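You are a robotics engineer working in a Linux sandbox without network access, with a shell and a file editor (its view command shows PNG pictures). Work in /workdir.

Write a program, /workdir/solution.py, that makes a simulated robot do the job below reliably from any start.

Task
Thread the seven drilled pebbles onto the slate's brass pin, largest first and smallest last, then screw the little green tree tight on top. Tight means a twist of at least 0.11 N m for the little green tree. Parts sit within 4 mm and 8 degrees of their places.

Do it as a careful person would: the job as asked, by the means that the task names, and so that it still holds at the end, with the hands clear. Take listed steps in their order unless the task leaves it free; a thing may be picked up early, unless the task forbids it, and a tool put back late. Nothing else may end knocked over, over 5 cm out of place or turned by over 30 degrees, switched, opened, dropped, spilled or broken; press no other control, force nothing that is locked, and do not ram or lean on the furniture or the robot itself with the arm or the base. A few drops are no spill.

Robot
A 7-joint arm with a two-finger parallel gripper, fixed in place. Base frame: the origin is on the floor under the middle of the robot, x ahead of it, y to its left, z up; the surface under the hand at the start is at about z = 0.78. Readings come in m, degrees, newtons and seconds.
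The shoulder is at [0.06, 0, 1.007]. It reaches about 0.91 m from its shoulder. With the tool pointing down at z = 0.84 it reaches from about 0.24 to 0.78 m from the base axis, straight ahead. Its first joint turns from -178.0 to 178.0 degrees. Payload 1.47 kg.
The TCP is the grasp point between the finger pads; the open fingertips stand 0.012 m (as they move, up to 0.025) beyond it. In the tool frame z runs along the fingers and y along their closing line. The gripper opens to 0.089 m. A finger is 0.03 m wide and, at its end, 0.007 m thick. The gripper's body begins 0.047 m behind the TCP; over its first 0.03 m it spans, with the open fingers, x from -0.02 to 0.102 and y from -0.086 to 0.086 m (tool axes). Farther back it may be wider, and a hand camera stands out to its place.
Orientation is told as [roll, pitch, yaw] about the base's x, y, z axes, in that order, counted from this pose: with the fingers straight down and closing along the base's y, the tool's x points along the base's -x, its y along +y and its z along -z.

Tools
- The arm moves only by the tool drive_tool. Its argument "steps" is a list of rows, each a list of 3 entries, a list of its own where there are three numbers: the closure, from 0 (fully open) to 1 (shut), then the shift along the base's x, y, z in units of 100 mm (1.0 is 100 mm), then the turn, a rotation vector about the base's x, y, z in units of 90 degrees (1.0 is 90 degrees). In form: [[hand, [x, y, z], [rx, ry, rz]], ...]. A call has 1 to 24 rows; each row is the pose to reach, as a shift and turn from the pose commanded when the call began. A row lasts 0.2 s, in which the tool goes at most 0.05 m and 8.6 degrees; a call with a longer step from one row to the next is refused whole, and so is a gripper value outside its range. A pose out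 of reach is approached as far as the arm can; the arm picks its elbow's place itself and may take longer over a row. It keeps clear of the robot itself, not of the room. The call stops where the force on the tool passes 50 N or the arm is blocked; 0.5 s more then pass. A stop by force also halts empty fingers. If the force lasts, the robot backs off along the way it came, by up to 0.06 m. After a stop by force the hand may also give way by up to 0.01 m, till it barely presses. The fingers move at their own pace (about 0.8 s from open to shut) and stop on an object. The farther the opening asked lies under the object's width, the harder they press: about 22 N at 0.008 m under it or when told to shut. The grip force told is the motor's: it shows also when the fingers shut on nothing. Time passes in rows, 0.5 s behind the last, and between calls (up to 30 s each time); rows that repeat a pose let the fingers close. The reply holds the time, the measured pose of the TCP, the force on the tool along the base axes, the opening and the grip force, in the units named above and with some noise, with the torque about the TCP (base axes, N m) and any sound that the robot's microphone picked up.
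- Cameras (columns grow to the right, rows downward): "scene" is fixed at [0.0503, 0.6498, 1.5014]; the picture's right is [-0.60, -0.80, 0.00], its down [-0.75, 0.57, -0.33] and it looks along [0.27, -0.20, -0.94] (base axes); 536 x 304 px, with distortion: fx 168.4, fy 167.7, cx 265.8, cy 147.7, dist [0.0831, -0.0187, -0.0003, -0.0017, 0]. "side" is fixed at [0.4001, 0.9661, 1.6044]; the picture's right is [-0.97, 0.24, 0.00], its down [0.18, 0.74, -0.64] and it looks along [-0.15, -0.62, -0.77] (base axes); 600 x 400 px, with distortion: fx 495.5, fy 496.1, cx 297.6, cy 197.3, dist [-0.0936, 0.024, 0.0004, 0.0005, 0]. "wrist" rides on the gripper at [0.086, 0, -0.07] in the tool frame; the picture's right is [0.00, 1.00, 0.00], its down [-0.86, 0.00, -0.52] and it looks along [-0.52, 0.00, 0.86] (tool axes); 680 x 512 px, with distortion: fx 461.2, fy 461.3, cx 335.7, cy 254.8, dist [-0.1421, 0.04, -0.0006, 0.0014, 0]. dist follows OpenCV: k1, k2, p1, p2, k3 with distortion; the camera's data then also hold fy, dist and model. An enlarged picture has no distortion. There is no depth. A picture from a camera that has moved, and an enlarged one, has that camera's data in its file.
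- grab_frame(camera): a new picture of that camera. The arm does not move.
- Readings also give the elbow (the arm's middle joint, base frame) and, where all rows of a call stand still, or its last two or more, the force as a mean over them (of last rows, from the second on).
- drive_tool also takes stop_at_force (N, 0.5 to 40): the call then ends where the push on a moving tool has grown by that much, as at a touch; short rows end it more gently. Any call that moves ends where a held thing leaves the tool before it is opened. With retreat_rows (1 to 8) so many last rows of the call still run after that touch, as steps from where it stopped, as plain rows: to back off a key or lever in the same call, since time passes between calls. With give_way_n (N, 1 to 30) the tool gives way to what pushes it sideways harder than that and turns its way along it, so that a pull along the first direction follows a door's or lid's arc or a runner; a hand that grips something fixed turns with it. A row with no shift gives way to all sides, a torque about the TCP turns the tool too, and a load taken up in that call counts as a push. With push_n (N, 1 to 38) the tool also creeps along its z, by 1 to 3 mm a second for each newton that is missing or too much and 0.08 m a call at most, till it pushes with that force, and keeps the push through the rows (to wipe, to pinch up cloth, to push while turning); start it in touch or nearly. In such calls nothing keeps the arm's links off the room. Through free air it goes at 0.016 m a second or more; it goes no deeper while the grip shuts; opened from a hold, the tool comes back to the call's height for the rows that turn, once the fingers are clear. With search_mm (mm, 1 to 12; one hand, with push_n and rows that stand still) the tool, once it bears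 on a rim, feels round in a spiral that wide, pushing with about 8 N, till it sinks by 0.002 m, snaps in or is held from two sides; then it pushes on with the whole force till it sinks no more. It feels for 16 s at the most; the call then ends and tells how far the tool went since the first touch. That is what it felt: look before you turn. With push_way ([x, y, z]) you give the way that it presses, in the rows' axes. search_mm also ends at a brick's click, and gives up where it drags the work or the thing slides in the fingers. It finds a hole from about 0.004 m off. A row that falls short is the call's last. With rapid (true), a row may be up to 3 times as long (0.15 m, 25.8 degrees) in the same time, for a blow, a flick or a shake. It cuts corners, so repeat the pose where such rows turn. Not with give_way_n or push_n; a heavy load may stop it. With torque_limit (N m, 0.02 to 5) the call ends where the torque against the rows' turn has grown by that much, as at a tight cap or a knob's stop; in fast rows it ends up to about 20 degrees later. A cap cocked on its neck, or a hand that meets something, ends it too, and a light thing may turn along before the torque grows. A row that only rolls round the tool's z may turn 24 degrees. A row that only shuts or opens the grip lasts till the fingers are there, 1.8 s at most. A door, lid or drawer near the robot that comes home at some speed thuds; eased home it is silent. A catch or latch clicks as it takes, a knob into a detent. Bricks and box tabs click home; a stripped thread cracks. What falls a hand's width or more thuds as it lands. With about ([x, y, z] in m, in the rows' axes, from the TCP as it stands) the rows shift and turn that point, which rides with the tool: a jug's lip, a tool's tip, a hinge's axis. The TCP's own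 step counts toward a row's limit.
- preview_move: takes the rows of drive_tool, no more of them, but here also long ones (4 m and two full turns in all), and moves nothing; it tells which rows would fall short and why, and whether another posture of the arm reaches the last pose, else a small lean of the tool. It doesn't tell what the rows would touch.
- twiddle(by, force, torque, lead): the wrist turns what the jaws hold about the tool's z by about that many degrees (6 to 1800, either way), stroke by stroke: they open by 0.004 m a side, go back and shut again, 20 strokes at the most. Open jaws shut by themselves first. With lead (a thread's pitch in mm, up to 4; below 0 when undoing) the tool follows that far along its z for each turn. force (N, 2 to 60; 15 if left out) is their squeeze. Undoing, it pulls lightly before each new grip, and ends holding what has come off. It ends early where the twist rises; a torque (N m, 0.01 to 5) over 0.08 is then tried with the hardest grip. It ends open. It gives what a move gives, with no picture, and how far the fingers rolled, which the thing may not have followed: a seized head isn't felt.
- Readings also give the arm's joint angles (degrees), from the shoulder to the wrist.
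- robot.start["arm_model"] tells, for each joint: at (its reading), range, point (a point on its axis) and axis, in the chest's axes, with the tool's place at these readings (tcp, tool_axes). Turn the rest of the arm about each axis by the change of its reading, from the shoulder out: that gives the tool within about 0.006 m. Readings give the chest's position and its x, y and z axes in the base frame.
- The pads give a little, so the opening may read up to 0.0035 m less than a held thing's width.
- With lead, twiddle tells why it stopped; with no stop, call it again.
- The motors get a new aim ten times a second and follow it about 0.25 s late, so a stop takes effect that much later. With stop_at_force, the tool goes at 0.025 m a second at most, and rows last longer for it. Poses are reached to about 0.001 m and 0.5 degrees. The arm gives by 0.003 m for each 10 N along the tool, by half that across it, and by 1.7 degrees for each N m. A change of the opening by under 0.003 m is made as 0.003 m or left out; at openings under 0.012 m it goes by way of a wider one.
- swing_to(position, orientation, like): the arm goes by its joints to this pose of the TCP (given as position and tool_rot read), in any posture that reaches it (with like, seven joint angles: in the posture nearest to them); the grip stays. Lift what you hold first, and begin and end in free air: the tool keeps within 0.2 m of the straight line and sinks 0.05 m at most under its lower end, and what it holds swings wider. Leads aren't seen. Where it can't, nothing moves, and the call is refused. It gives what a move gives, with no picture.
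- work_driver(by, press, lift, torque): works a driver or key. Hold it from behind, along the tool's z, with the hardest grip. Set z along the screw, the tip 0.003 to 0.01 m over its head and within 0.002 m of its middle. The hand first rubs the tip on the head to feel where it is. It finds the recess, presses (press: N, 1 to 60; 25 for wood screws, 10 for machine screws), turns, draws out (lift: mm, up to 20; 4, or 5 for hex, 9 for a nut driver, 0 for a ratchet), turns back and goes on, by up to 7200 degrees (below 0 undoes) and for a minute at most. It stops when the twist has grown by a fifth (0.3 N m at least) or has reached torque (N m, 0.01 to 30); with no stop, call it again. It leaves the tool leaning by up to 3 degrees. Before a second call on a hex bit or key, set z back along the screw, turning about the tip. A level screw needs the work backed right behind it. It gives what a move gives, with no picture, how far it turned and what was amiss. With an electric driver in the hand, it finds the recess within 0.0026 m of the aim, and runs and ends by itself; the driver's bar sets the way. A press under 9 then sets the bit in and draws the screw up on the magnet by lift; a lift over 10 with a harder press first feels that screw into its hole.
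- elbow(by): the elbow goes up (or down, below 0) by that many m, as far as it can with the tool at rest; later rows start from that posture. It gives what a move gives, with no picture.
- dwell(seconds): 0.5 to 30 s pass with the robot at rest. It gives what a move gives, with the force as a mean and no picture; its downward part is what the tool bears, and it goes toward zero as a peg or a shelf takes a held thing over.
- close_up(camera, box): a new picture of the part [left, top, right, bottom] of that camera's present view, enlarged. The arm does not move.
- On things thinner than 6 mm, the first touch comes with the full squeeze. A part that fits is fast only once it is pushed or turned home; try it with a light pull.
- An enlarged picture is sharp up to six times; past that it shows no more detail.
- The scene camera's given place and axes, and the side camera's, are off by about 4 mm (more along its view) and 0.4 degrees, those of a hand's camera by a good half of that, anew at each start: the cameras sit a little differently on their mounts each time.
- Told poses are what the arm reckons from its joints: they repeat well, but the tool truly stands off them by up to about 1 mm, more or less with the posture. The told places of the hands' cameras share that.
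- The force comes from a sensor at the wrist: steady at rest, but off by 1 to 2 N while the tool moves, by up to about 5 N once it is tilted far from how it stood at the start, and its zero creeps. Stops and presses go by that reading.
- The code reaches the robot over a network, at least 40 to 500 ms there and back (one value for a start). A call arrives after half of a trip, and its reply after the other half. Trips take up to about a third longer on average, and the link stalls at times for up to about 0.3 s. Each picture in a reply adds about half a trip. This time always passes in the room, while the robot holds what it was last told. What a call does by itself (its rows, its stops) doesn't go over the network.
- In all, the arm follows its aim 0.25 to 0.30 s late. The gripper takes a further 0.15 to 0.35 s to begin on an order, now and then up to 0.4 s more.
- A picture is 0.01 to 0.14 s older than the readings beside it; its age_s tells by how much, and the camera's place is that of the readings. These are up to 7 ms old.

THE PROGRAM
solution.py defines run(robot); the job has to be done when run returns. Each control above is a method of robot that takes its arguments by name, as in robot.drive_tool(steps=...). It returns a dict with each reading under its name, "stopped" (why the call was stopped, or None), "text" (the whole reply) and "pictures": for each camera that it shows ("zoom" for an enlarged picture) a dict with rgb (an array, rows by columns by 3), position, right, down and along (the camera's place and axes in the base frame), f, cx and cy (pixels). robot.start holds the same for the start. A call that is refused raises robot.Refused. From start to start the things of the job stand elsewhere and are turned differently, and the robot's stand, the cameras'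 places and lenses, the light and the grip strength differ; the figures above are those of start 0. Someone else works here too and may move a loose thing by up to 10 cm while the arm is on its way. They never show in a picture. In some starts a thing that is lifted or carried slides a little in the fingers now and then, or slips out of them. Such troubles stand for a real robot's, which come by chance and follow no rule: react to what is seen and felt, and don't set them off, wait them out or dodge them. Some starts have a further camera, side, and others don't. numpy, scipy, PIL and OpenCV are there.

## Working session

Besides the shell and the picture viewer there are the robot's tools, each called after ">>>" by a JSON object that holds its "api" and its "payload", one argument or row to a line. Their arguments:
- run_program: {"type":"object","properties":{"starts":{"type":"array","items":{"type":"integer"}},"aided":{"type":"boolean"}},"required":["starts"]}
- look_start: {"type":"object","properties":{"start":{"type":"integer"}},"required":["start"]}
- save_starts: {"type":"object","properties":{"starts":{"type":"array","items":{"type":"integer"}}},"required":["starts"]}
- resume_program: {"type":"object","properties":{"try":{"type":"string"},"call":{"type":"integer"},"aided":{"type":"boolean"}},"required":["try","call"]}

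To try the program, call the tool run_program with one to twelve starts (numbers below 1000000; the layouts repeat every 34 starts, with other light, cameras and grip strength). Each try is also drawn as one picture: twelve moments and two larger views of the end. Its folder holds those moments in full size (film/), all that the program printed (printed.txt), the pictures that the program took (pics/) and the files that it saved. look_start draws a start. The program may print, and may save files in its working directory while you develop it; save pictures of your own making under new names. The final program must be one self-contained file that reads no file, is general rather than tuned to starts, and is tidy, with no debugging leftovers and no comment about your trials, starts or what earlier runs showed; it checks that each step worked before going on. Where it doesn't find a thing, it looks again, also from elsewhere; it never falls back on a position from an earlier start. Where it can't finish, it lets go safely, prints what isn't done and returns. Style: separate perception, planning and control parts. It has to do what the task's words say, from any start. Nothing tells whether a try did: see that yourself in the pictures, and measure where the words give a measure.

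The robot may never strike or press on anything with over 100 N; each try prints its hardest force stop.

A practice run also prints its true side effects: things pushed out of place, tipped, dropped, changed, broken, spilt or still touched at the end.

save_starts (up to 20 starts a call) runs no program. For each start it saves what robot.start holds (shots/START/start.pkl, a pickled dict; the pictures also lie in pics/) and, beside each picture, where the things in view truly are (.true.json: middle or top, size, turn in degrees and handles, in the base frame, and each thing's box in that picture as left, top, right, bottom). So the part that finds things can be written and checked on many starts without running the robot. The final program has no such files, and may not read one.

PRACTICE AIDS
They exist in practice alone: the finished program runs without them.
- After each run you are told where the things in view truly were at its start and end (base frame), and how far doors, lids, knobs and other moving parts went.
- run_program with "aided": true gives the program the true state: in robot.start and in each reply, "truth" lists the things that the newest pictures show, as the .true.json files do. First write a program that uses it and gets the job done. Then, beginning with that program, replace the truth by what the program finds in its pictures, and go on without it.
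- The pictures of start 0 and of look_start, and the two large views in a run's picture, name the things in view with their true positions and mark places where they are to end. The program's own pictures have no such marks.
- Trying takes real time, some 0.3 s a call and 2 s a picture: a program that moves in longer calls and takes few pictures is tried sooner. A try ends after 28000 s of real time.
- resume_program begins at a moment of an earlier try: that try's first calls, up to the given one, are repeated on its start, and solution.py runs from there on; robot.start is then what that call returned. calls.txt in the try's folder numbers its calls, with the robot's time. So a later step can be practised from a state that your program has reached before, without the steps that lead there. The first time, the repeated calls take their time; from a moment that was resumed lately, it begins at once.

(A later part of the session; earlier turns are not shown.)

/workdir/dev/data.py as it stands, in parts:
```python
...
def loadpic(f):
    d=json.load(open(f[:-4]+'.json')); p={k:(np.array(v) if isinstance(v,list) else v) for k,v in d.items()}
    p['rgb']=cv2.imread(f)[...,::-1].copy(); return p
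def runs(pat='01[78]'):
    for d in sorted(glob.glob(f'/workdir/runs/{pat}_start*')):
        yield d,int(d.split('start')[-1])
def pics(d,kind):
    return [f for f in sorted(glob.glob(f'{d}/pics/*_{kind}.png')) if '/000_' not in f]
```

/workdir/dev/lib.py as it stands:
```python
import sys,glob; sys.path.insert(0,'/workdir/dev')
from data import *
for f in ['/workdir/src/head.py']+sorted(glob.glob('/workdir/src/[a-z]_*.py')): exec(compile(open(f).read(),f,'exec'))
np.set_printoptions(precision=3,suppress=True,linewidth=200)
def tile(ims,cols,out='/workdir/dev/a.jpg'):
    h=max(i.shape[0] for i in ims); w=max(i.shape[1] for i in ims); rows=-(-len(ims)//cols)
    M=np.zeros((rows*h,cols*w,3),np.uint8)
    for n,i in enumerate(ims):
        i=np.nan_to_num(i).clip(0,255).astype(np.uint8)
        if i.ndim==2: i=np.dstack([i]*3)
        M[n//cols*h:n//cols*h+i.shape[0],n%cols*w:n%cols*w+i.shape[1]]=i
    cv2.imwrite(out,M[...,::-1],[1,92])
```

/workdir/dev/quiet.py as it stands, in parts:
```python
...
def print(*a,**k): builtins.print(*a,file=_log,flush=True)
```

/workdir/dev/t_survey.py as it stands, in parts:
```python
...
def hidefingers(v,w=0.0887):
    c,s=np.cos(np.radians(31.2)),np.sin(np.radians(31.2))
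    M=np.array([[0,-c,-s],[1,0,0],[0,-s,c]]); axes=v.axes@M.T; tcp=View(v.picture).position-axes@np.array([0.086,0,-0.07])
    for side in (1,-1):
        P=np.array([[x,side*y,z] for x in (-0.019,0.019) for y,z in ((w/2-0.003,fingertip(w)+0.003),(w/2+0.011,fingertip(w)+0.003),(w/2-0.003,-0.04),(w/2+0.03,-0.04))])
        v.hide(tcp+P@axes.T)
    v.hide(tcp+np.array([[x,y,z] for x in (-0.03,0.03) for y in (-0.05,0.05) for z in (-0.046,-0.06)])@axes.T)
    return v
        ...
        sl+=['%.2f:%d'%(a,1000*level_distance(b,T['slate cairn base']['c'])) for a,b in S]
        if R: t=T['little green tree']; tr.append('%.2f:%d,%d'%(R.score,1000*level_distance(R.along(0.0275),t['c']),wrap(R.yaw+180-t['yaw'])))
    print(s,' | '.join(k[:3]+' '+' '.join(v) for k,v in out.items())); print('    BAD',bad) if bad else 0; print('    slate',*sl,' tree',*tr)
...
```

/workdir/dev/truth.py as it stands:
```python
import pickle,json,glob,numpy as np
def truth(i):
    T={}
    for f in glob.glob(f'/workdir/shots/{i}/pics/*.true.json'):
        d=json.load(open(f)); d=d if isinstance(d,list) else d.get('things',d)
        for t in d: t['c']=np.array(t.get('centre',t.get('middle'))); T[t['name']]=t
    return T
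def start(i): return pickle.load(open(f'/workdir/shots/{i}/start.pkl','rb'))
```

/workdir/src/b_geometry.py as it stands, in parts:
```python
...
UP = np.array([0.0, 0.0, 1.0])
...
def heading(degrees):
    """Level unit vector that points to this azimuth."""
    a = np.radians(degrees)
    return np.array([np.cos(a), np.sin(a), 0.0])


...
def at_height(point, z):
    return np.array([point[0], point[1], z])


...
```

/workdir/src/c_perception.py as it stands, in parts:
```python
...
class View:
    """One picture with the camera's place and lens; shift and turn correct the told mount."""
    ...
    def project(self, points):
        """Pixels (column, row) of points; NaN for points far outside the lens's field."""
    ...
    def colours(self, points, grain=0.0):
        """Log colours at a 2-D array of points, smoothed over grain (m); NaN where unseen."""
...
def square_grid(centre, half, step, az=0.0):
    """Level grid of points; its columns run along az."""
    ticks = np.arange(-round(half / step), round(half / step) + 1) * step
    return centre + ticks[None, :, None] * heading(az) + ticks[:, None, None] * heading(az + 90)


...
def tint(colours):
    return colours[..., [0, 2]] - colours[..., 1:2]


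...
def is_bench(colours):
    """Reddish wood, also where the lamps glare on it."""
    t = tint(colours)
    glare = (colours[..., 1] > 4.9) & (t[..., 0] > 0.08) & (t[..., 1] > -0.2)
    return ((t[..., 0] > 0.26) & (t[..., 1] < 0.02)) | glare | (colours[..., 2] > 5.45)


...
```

View /workdir/dev/m_side_0.jpg

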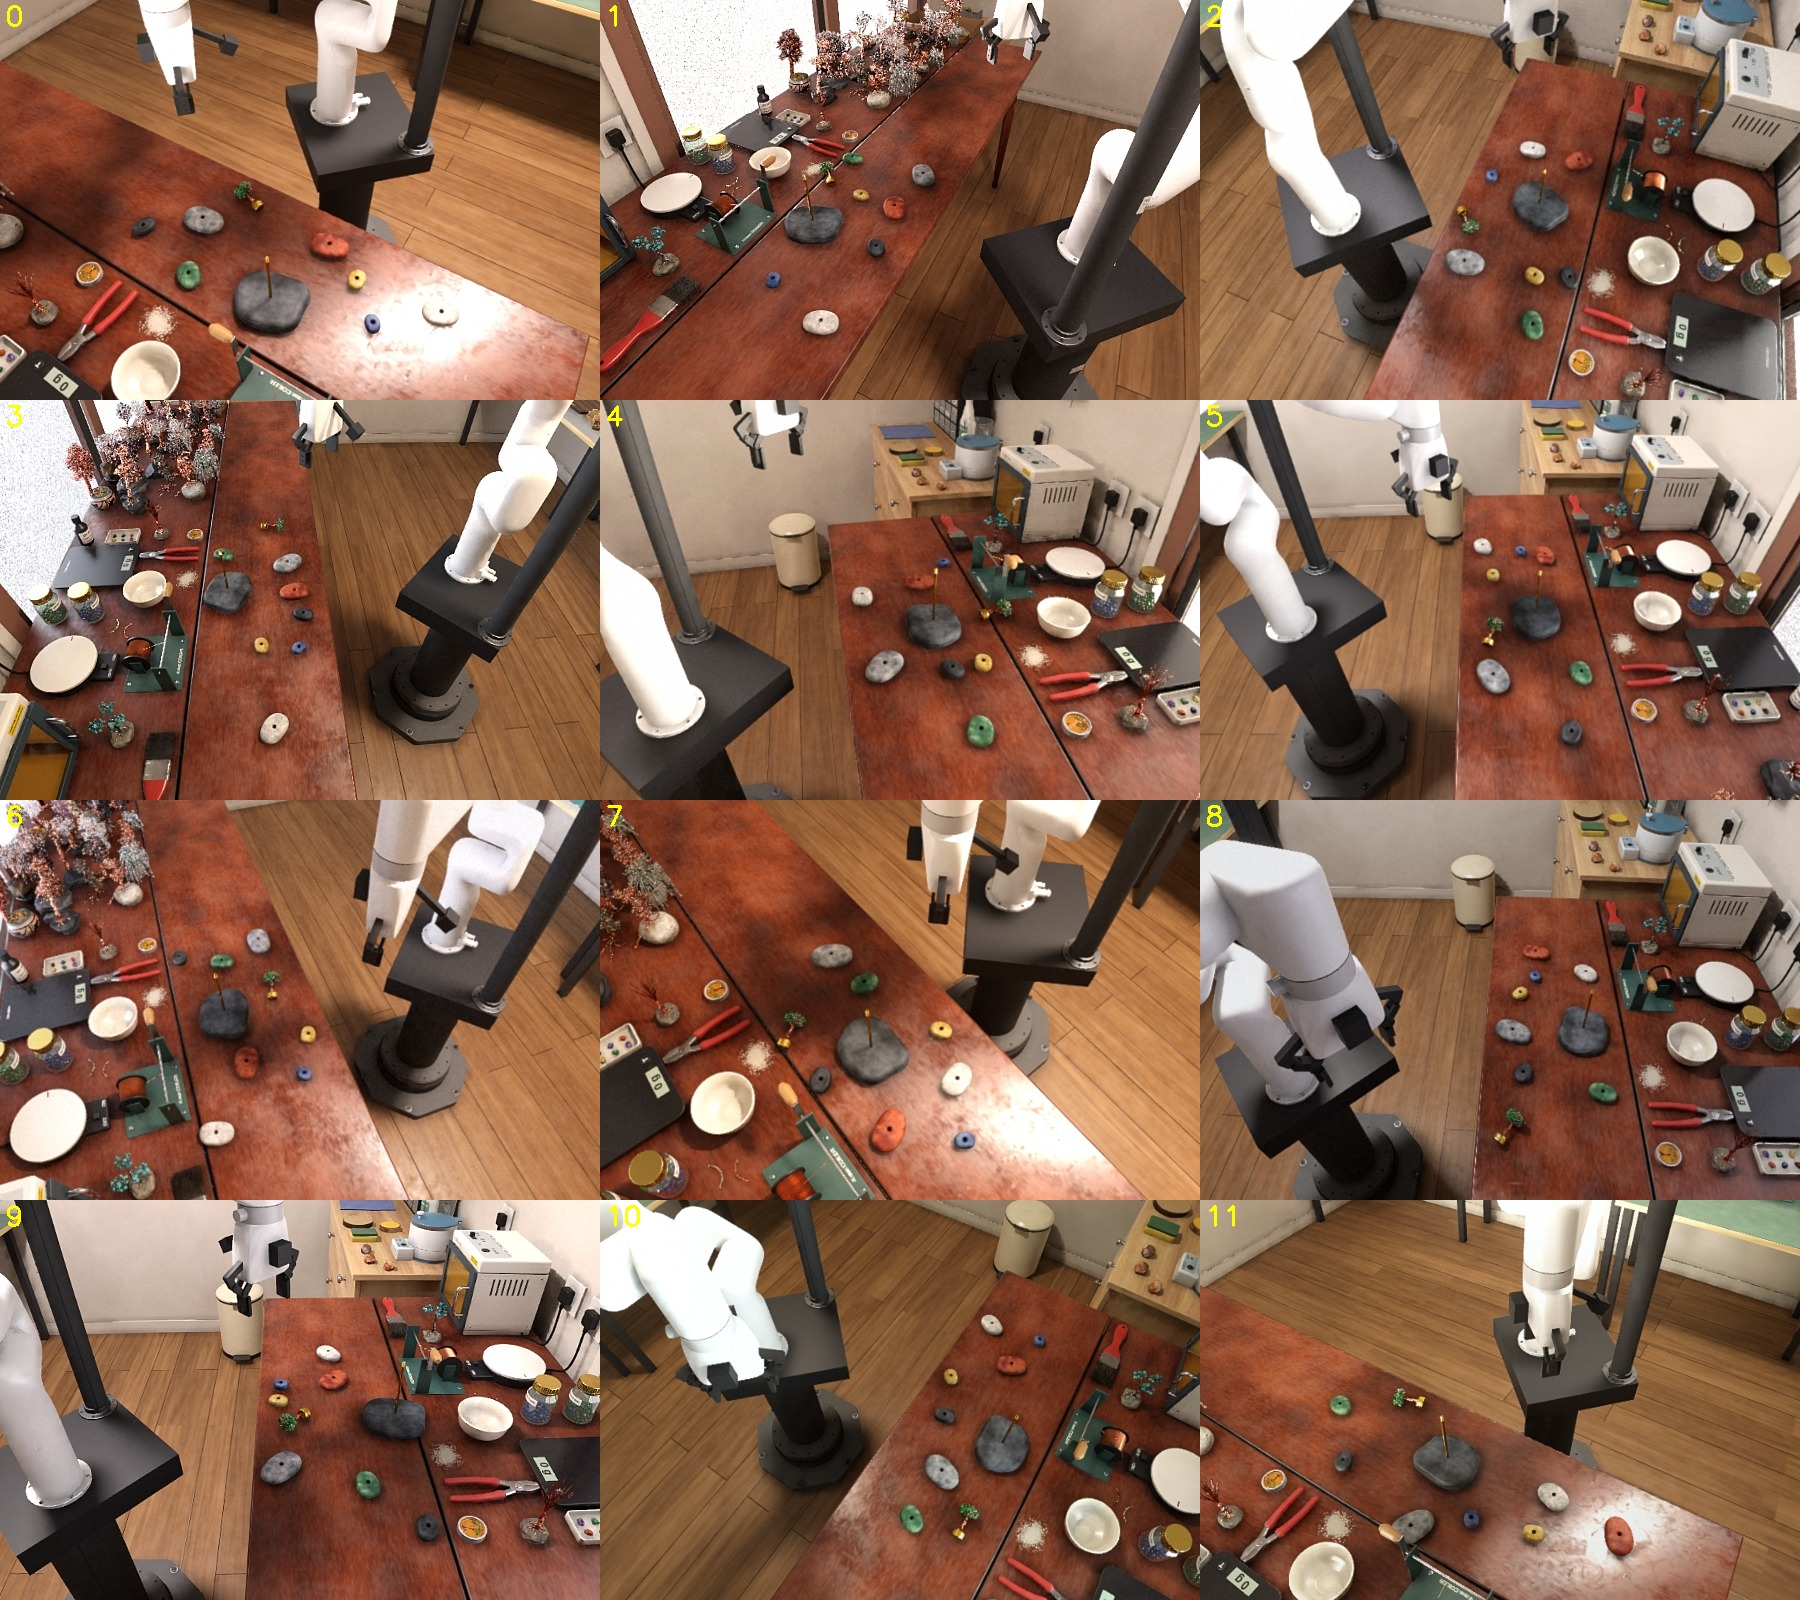

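```bash
cd /workdir && cat > dev/t_hull.py <<'EOF'
exec(open('/workdir/dev/t_survey.py').read().split("if __name__")[0])
ims=[]
for d,s in runs():
    if s not in (11,6,2,22,24,13): continue
    T=truth(s); c=T['slate cairn base']['c']
    V=[hidefingers(View(loadpic(f))) for f in pics(d,'wrist')]; V=[v for v in V if v.position[2]>1.195]
    G=square_grid(at_height(c,BENCH_Z),0.4,0.004); zs=np.arange(0.785,0.97,0.01)
    free=np.zeros((len(zs),)+G.shape[:2],bool); seen=free.copy()
    for v in V:
        for i,z in enumerate(zs):
            col=v.colours(G+(z-BENCH_Z)*UP); free[i]|=is_bench(col); seen[i]|=np.isfinite(col[...,0])
    H=np.where(seen&~free,zs[:,None,None],0.78).max(0)
    top=np.exp(np.nanmedian([v.colours(G) for v in V],axis=0))-8
    ims+=[cv2.resize(top,None,fx=2,fy=2),cv2.resize(cv2.applyColorMap(((H-0.78)/0.19*255).astype(np.uint8),cv2.COLORMAP_JET)[...,::-1],None,fx=2,fy=2,interpolation=0)]
tile(ims,4)
EOF
python3 -W ignore dev/t_hull.py; python3 -c "
import sys; sys.path.insert(0,'dev')
from truth import *
print(start(0)['arm_model'])"; grep -A3 -h '^like' runs/018_start5/log.txt | grep -v '^--' | tail -32 | sed 's/F \[.*q \[/q [/' ; cat dev/run3.py | head -70
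```

```text
{'at': [46.72, -9.95, -14.38, 114.89, -2.59, 74.86, -146.82], 'range': [[-175.0, 175.0], [-116.0, 118.0], [-175.0, 175.0], [-3.0, 181.0], [-175.0, 175.0], [-95.0, 178.0], [-175.0, 175.0]], 'point': [[0.06, 0.0, 0.0], [0.06, 0.0, 0.0], [0.0253, -0.0368, 0.2886], [0.0691, -0.0093, 0.2974], [0.3645, 0.18, 0.2821], [0.3645, 0.18, 0.2821], [0.428, 0.2215, 0.185]], 'axis': [[0.0, 0.0, 1.0], [-0.728, 0.6856, 0.0], [-0.1184, -0.1257, 0.985], [-0.5375, 0.8422, 0.0429], [0.8072, 0.5285, -0.2627], [-0.5479, 0.8365, -0.0007], [-0.001, -0.0015, -1.0]], 'slides': [False, False, False, False, False, False, False], 'tcp': [0.4279, 0.2212, 0.0352], 'tool_axes': [[-1.0, -0.0007, 0.001], [-0.0007, 1.0, -0.0015], [-0.001, -0.0015, -1.0]]}
like [ 35.  12.  -3. 128. -85.  35. 122.]
swing t 34.4 [0.566, 0.2159, 1.0302] [-0.1, 48.7, 161.9] q [56.2, -4.1, -22.5, 124.2, -62.4, 43.3, 93.1] 
line t 36.1 [0.5658, 0.2155, 0.8764] [0.1, 49.1, 161.9] q [52.9, 13.0, -22.7, 128.2, -82.7, 31.0, 121.8] 
line t 38.7 [0.5668, 0.2166, 1.0293] [0.1, 49.1, 161.9] q [52.8, -3.7, -19.1, 124.1, -62.6, 43.2, 93.5] 
like [ 81.  37. -12. 105.  52. -13. -32.]
swing t 41.6 [0.3941, 0.6145, 1.0301] [0.0, 49.1, -129.2] q [104.5, 25.0, -45.2, 106.1, 21.9, 8.5, -1.3] 
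line t 43.4 [0.3942, 0.6141, 0.8761] [-0.2, 49.0, -129.4] q [83.5, 36.6, -18.7, 109.9, 26.3, -12.6, -5.8] 
line t 45.2 [0.394, 0.6144, 1.0303] [-0.1, 49.0, -129.3] q [104.1, 24.7, -44.8, 106.1, 21.2, 8.6, -0.7] 
like [ 90.  38.  -2.  87. -42.  84. 131.]
swing t 48.6 [0.234, 0.5264, 1.0305] [-0.3, 48.9, 152.6] q [97.2, 29.7, -10.3, 76.2, -38.7, 96.8, 117.6] 
line t 50.5 [0.2343, 0.5263, 0.8755] [-0.1, 49.0, 152.7] q [95.2, 37.7, -8.8, 87.7, -38.6, 81.5, 129.6] 
line t 52.3 [0.2342, 0.5261, 1.03] [-0.1, 48.8, 152.8] q [96.2, 29.6, -9.0, 76.2, -39.1, 97.0, 117.7] 
like [ 20.  38.   9.  92.  72.  18. -95.]
swing t 57.1 [0.7019, 0.3455, 1.0296] [-0.3, 49.0, -124.4] q [29.9, 25.7, -6.6, 89.7, 55.0, 31.8, -70.4] 
line t 59.0 [0.7013, 0.3461, 0.8759] [0.2, 49.0, -123.9] q [24.2, 38.1, 3.2, 92.0, 75.7, 20.8, -96.5] 
line t 61.0 [0.7011, 0.3465, 1.03] [0.2, 48.9, -123.9] q [29.1, 25.6, -5.4, 89.8, 54.1, 31.3, -70.1] 
like [  8.  41.   7. 100. -22. -10.  12.]
swing t 63.5 [0.7656, 0.2202, 1.0291] [0.0, 49.1, -158.1] q [1.7, 26.1, 17.1, 96.8, -8.1, 9.3, -0.7] 
line t 65.3 [0.7657, 0.2199, 0.8758] [0.0, 49.1, -158.0] q [8.0, 40.4, 8.8, 101.0, -10.2, -9.8, 1.0] 
line t 67.3 [0.7658, 0.22, 1.0299] [0.0, 49.0, -158.0] q [1.6, 26.2, 17.2, 96.7, -8.0, 9.5, -0.9] 
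like [ 78.  30.  -2. 100. -47.  75. 131.]
swing t 70.8 [0.3422, 0.4544, 1.0292] [-0.2, 48.8, 147.8] q [76.4, 19.5, 1.1, 90.9, -45.5, 90.3, 118.2] 
line t 72.6 [0.3431, 0.4551, 0.8761] [-0.1, 48.7, 147.8] q [74.9, 29.5, 1.0, 100.3, -48.0, 76.1, 131.4] 
line t 74.5 [0.3419, 0.4543, 1.0297] [0.4, 48.9, 148.4] q [75.7, 19.6, 2.0, 90.7, -45.8, 90.7, 117.9] 
like [ 79.  29.  -4. 120.  45. -21. -27.]
swing t 77.9 [0.3319, 0.5832, 1.03] [-0.3, 48.9, -126.3] q [124.6, 15.9, -60.1, 120.0, 10.3, 4.3, 7.7] 
line t 79.8 [0.3319, 0.5829, 0.8755] [-0.4, 48.9, -126.3] q [92.8, 29.3, -25.1, 124.5, 13.4, -18.4, 7.5] 
line t 81.6 [0.3309, 0.5832, 1.0296] [-0.4, 48.9, -126.3] q [125.5, 16.3, -60.9, 120.0, 12.5, 4.4, 6.0] 
like [ 35. -18.   0. 138.   0.  29.  -0.]
swing t 84.3 [0.4589, 0.2756, 1.0252] [0.0, 30.9, -144.9] q [34.5, -18.4, 0.1, 138.3, 0.5, 29.1, -0.8] 
line t 85.6 [0.4594, 0.2763, 0.9595] [0.0, 30.9, -144.9] q [34.4, -12.5, 0.3, 144.7, 0.7, 17.0, -1.0] 
line t 87.1 [0.4589, 0.2757, 1.03] [0.0, 30.9, -145.0] q [34.0, -18.7, 0.6, 137.7, 0.7, 30.0, -1.0] 
def hv(az): return np.array([np.cos(np.radians(az)),np.sin(np.radians(az)),0])
def run(robot):
    a=Arm(robot); a.g=0.5
    side=robot.grab_frame(camera='side')['pictures']['side']
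    def true(cam='wrist'):
        return [t for t in robot.grab_frame(camera=cam)['truth'] if 'little' in t['name'] or 'slate' in t['name']]
    c=np.array([0.335,0.29,0.799]); az=-64; up=np.array([0,0,1.])
    u=hv(az)*np.cos(np.radians(10))+up*np.sin(np.radians(10)); nut=c-0.0275*u
    R=tilted(az,-10); G=nut-R@np.array([-0.009,0,0.0135]); print(G)
    a.move([*a.p[:2],1.0]); a.move([G[0],G[1],1.0],(az,-10))
    a.move(G+[0,0,0.04],hold=1); a.zoom('wrist',c,170)
    a.move(G,hold=1,step=0.01); a.move(g=1,hold=2,tag='grip')
    a.zoom('wrist',nut,110); print(true())
    loc=rpy2R(a.last['tool_rot']).T@(nut-0.0075*u-a.last['position']); print('loc',loc)
    a.move(G+[0,0,0.2],step=0.02); print(true())
    pin=np.array([0.3418,0.5352,0.935])
    a.move([0.30,0.45,1.0],(60,0)); 
    a.move(pin+[0,0,0.03],(60,70),off=loc,hold=2); print(true())
    a.move(pin+[0,0,0.006],off=loc,hold=2)
    a.zoom('wrist',pin+[0,0,0.012],110); a.zoom('side',pin+[0,0,0.02],50,side); print(true())
```

View /workdir/dev/a.jpg

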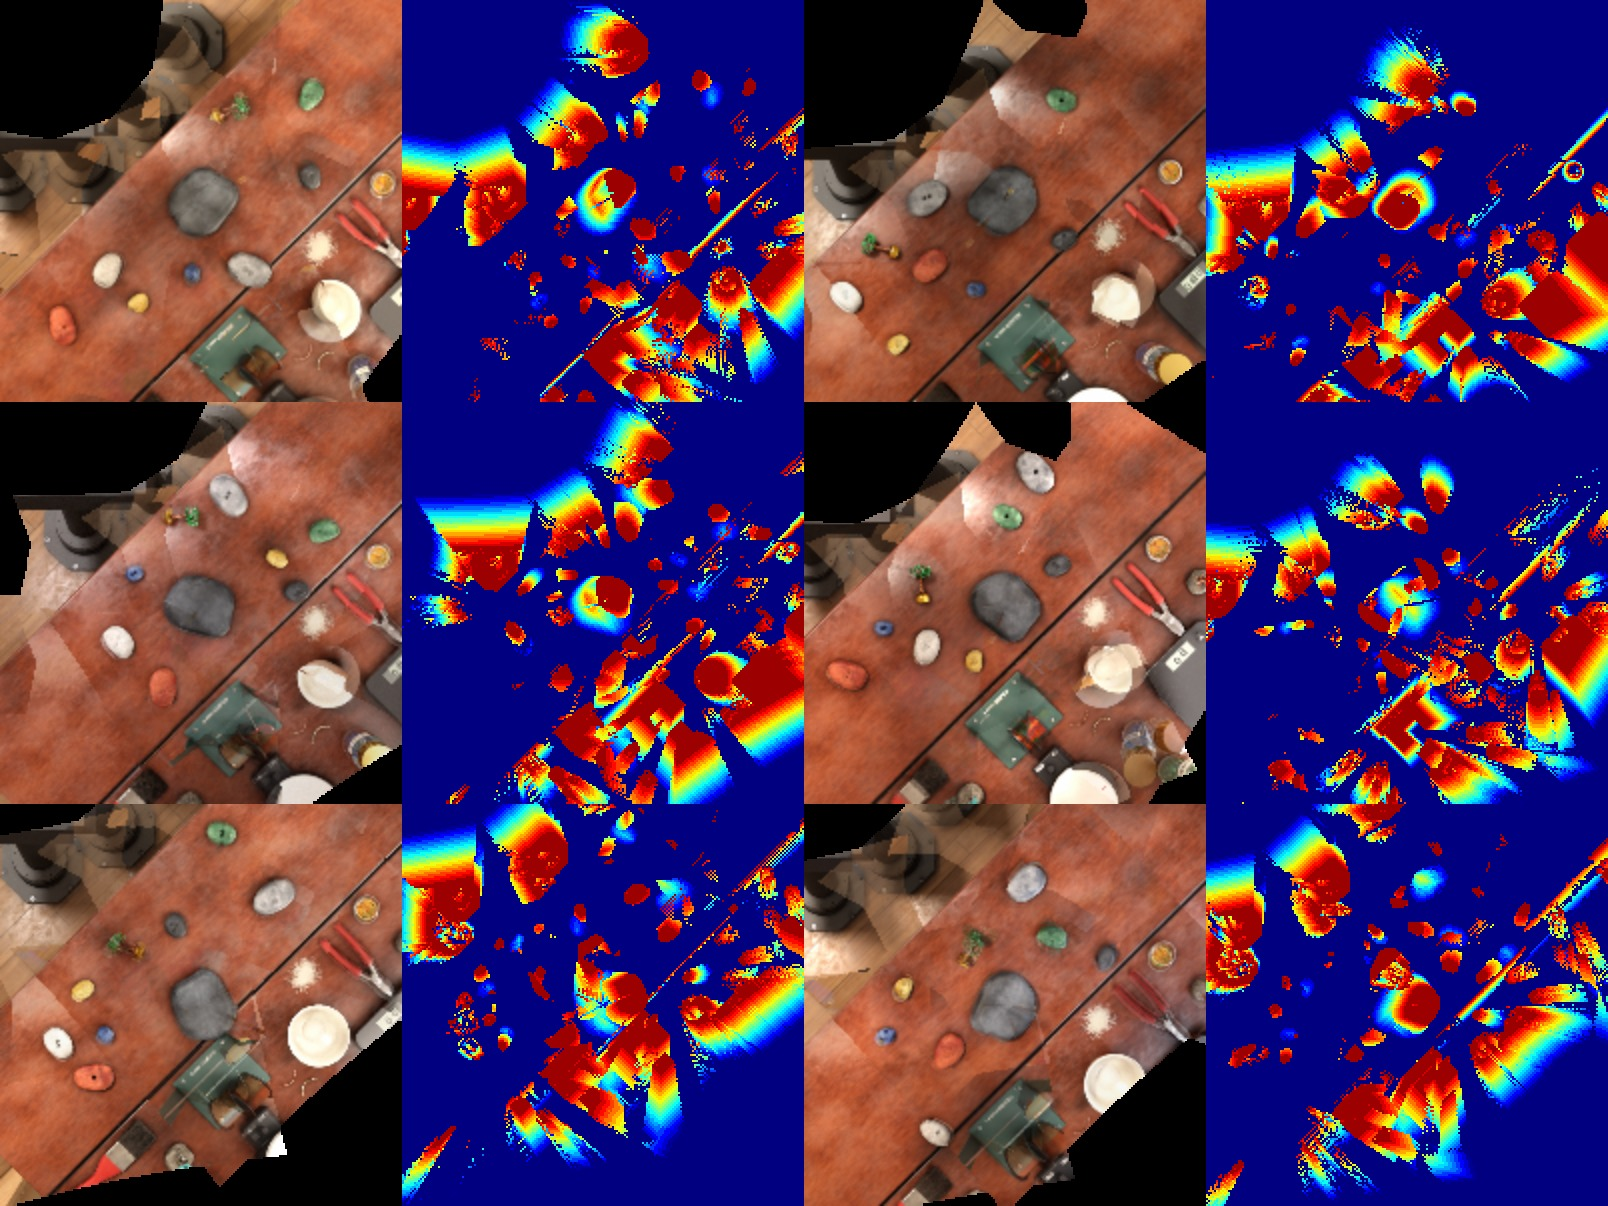

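```bash
cd /workdir && cat > dev/t_coil.py <<'EOF'
exec(open('/workdir/dev/t_survey.py').read().split("if __name__")[0])
ims=[]
for d,s in runs():
    if s not in (11,): continue
    for f in pics(d,'wrist'):
        v=View(loadpic(f)); print(f,v.position)
        im=v.picture['rgb'].copy(); cv2.putText(im,f[-13:-10],(5,20),0,0.7,(255,255,0),2); ims.append(im)
tile(ims[:6],3)
for i in range(34):
    T=truth(i); print(i,[ (T[k]['centre'][:2],T[k]['yaw']) for k in T if k in('pliers','tree pendant in its resin mould')], [k for k in T if 'pebble' not in k and k not in('pliers','tree pendant in its resin mould','little green tree','slate cairn base')])
EOF
python3 -W ignore dev/t_coil.py
```

```text
/workdir/runs/018_start11/pics/002_wrist.png [-0.017  0.474  1.201]
/workdir/runs/018_start11/pics/005_wrist.png [-0.055  0.711  1.2  ]
/workdir/runs/018_start11/pics/007_wrist.png [0.317 0.673 1.2  ]
/workdir/runs/018_start11/pics/009_wrist.png [0.231 0.449 1.2  ]
/workdir/runs/018_start11/pics/012_wrist.png [0.433 0.304 1.2  ]
/workdir/runs/018_start11/pics/014_wrist.png [0.618 0.456 1.201]
/workdir/runs/018_start11/pics/017_wrist.png [0.771 0.117 1.2  ]
/workdir/runs/018_start11/pics/019_wrist.png [0.534 0.076 1.2  ]
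/workdir/runs/018_start11/pics/023_wrist.png [0.34  0.404 1.185]
0 [([0.672, 0.396], -45.0), ([0.663, 0.498], 45.0)] []
1 [] []
2 [] ['coiler crank', 'coiler reel']
3 [] []
4 [] []
5 [] []
6 [] []
7 [] ['coiler crank']
8 [] []
9 [] ['coiler crank']
10 [] []
11 [] ['coiler crank']
12 [] []
13 [] ['coiler crank', 'coiler reel']
14 [] []
15 [] []
16 [] ['coiler crank']
17 [] ['coiler crank']
18 [] ['coiler crank', 'bead dish', 'coiler reel']
19 [] []
20 [] []
21 [([0.672, 0.326], -45.0), ([0.663, 0.427], 45.0)] ['coiler crank']
22 [] ['coiler crank']
23 [] []
24 [] ['coiler crank']
25 [] []
26 [] ['coiler crank']
27 [] ['coiler crank', 'coiler reel']
28 [] ['coiler crank']
29 [] []
30 [] []
31 [] []
32 [([0.593, 0.498], 45.0), ([0.601, 0.396], -45.0)] ['coiler crank', 'bead dish', 'coiler reel', 'twisted copper offcut']
33 [] ['coiler crank']
```

View /workdir/dev/a.jpg

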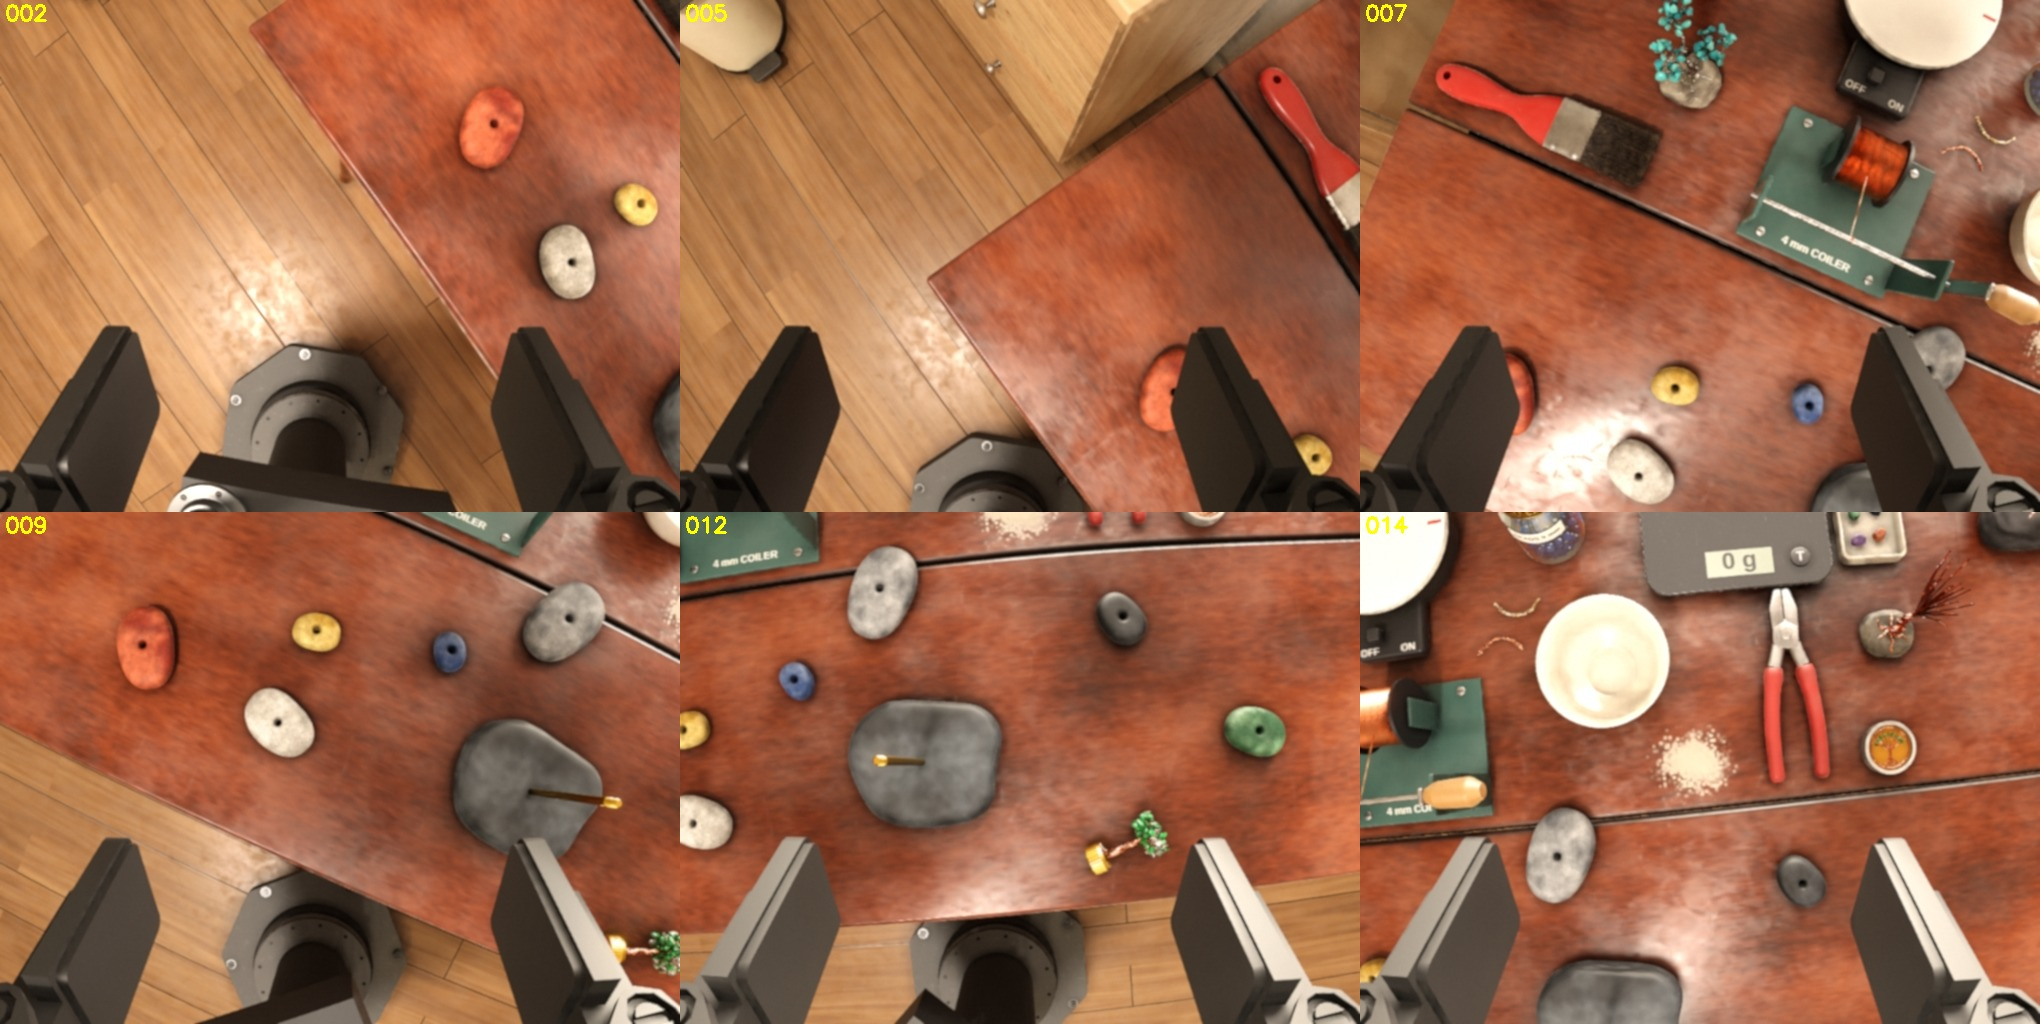

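```bash
cd /workdir && cat > dev/t_coil2.py <<'EOF'
exec(open('/workdir/dev/t_survey.py').read().split("if __name__")[0])
d='/workdir/runs/018_start11/pics/'
A,B=View(loadpic(d+'007_wrist.png')),View(loadpic(d+'014_wrist.png'))
def tri(a,b):
    f=least_squares(lambda p:np.r_[A.project(p)-a,B.project(p)-b],[0.45,0.6,0.85]); return f.x,np.abs(f.fun).max()
def on(V,a,z): return least_squares(lambda p:V.project([*p,z])-a,[0.45,0.6]).x
def room(p): return np.round([p[:2]@heading(-45)[:2],p[:2]@heading(45)[:2]],3)
for n,a,b in [('handle root',(632,293),(62,283)),('upright top',(588,279),(85,290))]:
    p,e=tri(a,b); print(n,p,e,room(p))
p,_=tri((632,293),(62,283)); print('handle end',room(on(B,(126,280),p[2])))
print('base',[room(on(A,a,0.785)) for a in [(378,238),(524,295),(577,167),(432,107)]])
print('seam',[room(on(A,a,0.78)) for a in [(50,108),(670,385)]])
print('left upright',room(on(A,(395,197),0.86)))
print('bowl',room(on(B,(242,148),0.82)),room(on(B,(242,215),0.82)),'powder',room(on(B,(333,250),0.78)),'pliers',room(on(B,(440,268),0.79)),'mould',room(on(B,(530,235),0.79)),'brush',room(on(A,(280,185),0.79)),room(on(A,(90,80),0.79)),'gem tree',room(on(A,(330,85),0.79)))
for i in (11,2,7,9,13,16,17,18,21,22,24,26,27,28,32,33):
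    T=truth(i); t=T['coiler crank']; print(i,room(t['c']),t['centre'][2],t['size'],t['yaw'],t['foot_top_z'],[room(np.array(h)) for h in t.get('handles',[])],[h[2] for h in t.get('handles',[])])
EOF
python3 -W ignore dev/t_coil2.py
```

```text
handle root [0.489 0.581 0.915] 1.701912163219049 [-0.066  0.757]
upright top [0.481 0.586 0.873] 5.21556176949116 [-0.075  0.755]
handle end [-0.021  0.755]
base [array([-0.224,  0.727]), array([-0.079,  0.735]), array([-0.08 ,  0.865]), array([-0.228,  0.857])]
seam [array([-0.567,  0.713]), array([0.101, 0.716])]
left upright [-0.23   0.755]
bowl [0.045 0.855] [0.04  0.798] powder [0.112 0.762] pliers [0.206 0.736] mould [0.293 0.757] brush [-0.323  0.734] [-0.533  0.753] gem tree [-0.32   0.836]Traceback (most recent call last):
  File "/workdir/dev/t_coil2.py", line 16, in <module>
    T=truth(i); t=T['coiler crank']; print(i,room(t['c']),t['centre'][2],t['size'],t['yaw'],t['foot_top_z'],[room(np.array(h)) for h in t.get('handles',[])],[h[2] for h in t.get('handles',[])])
                                                                         ~^^^^^^^^
KeyError: 'size'
```

```bash
cd /workdir && cat > dev/t_coil3.py <<'EOF'
exec(open('/workdir/dev/t_survey.py').read().split("if __name__")[0])
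def room(p): return np.round([p[:2]@heading(-45)[:2],p[:2]@heading(45)[:2]],3)
print(truth(11)['coiler crank'])
for i in (11,2,7,9,13,16,17,18,21,22,24,26,27,28,32,33):
    T=truth(i); t=T['coiler crank']; c=room(t['c']); print(i,c,t['centre'][2],t.get('yaw'),[(k[:3],room(u['c'])-c) for k,u in T.items() if ('pebble' in k or 'little' in k or 'slate' in k) and room(u['c'])[1]-c[1]>-0.13])
EOF
python3 -W ignore dev/t_coil3.py | sed 's/array//g'
```

```text
{'name': 'coiler crank', 'centre': [0.49, 0.578, 0.899], 'handles': [[0.505, 0.562, 0.91]], 'moves': 'turns', 'axis': [0.71, -0.71, 0.0], 'pivot': [0.428, 0.64, 0.865], 'now': 0.0, 'shut_open': [0.0, 360.0], 'box': [215, 200, 282, 233], 'c': ([0.49 , 0.578, 0.899])}
11 [-0.062  0.755] 0.899 None [('gre', ([ 0.047, -0.067])), ('bla', ([ 0.263, -0.113]))]
2 [-0.162  0.705] 0.899 None [('red', ([-0.128, -0.12 ])), ('gre', ([ 0.318, -0.112])), ('bla', ([ 0.195, -0.066]))]
7 [-0.163  0.755] 0.899 None [('red', ([-0.089, -0.109])), ('bla', ([ 0.059, -0.066])), ('lit', ([ 0.178, -0.074]))]
9 [-0.163  0.805] 0.899 None [('sla', ([ 0.077, -0.082])), ('bla', ([ 0.354, -0.075]))]
13 [-0.063  0.705] 0.899 None [('bla', ([ 0.113, -0.054])), ('blu', ([-0.081, -0.107]))]
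16 [-0.163  0.805] 0.899 None [('sla', ([ 0.05 , -0.123])), ('bla', ([ 0.198, -0.114])), ('blu', ([-0.097, -0.092]))]
17 [-0.163  0.755] 0.899 None [('gre', ([ 0.22, -0.09])), ('red', ([-0.084, -0.121])), ('gre', ([ 0.085, -0.061]))]
18 [-0.162  0.705] 0.899 None [('sla', ([ 0.041, -0.117])), ('blu', ([-0.096, -0.117])), ('lit', ([ 0.208, -0.106]))]
21 [-0.112  0.705] 0.899 None [('sla', ([ 0.169, -0.115])), ('yel', ([-0.108, -0.061]))]
22 [-0.063  0.705] 0.899 None [('bla', ([ 0.191, -0.119])), ('yel', ([-0.059, -0.101]))]
24 [-0.112  0.805] 0.899 None [('sla', ([-0.011, -0.094]))]
26 [-0.163  0.805] 0.899 None [('sla', ([ 0.088, -0.085])), ('bla', ([ 0.262, -0.095])), ('blu', ([-0.199, -0.128]))]
27 [-0.062  0.755] 0.899 None [('gre', ([ 0.273, -0.114])), ('yel', ([-0.156, -0.094]))]
28 [-0.212  0.755] 0.899 None [('lit', ([ 0.194, -0.119]))]
32 [-0.213  0.705] 0.899 None [('bla', ([ 0.203, -0.114])), ('lit', ([ 0.009, -0.079]))]
33 [-0.162  0.855] 0.899 None [('red', ([-0.194, -0.065]))]
```

```bash
cd /workdir && cat > dev/t_hull.py <<'EOF'
exec(open('/workdir/dev/t_survey.py').read().split("if __name__")[0])
def is_wood(colours):
    t = tint(colours)
    return (t[...,0] > 0.12) & (t[...,1] > -1.6*t[...,0]) & (t[...,1]<0.03)
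ims=[]
for d,s in runs():
    if s in (0,3): continue
    T=truth(s); c=T['slate cairn base']['c']
    V=[hidefingers(View(loadpic(f))) for f in pics(d,'wrist')]; V=[v for v in V if v.position[2]>1.195]
    G=square_grid(np.array([0.35,0.5,BENCH_Z]),0.5,0.005)
    C=[v.colours(G,0.002) for v in V]
    seen=np.sum([np.isfinite(k[...,0]) for k in C],0); wood=np.sum([is_wood(k) for k in C],0)
    m=(seen>0)&(wood==0)
    o=ndimage.binary_opening(m,np.ones((5,5)))
    top=np.nan_to_num(np.exp(np.nanmedian(C,axis=0))-8)
    top[m]=0.5*top[m]+[0,0,127]; top[o]=[0,255,255]
    ims+=[cv2.resize(top,None,fx=2,fy=2,interpolation=0)]
tile(ims,4)
EOF
python3 -W ignore dev/t_hull.py
```

```text
(no output)
```

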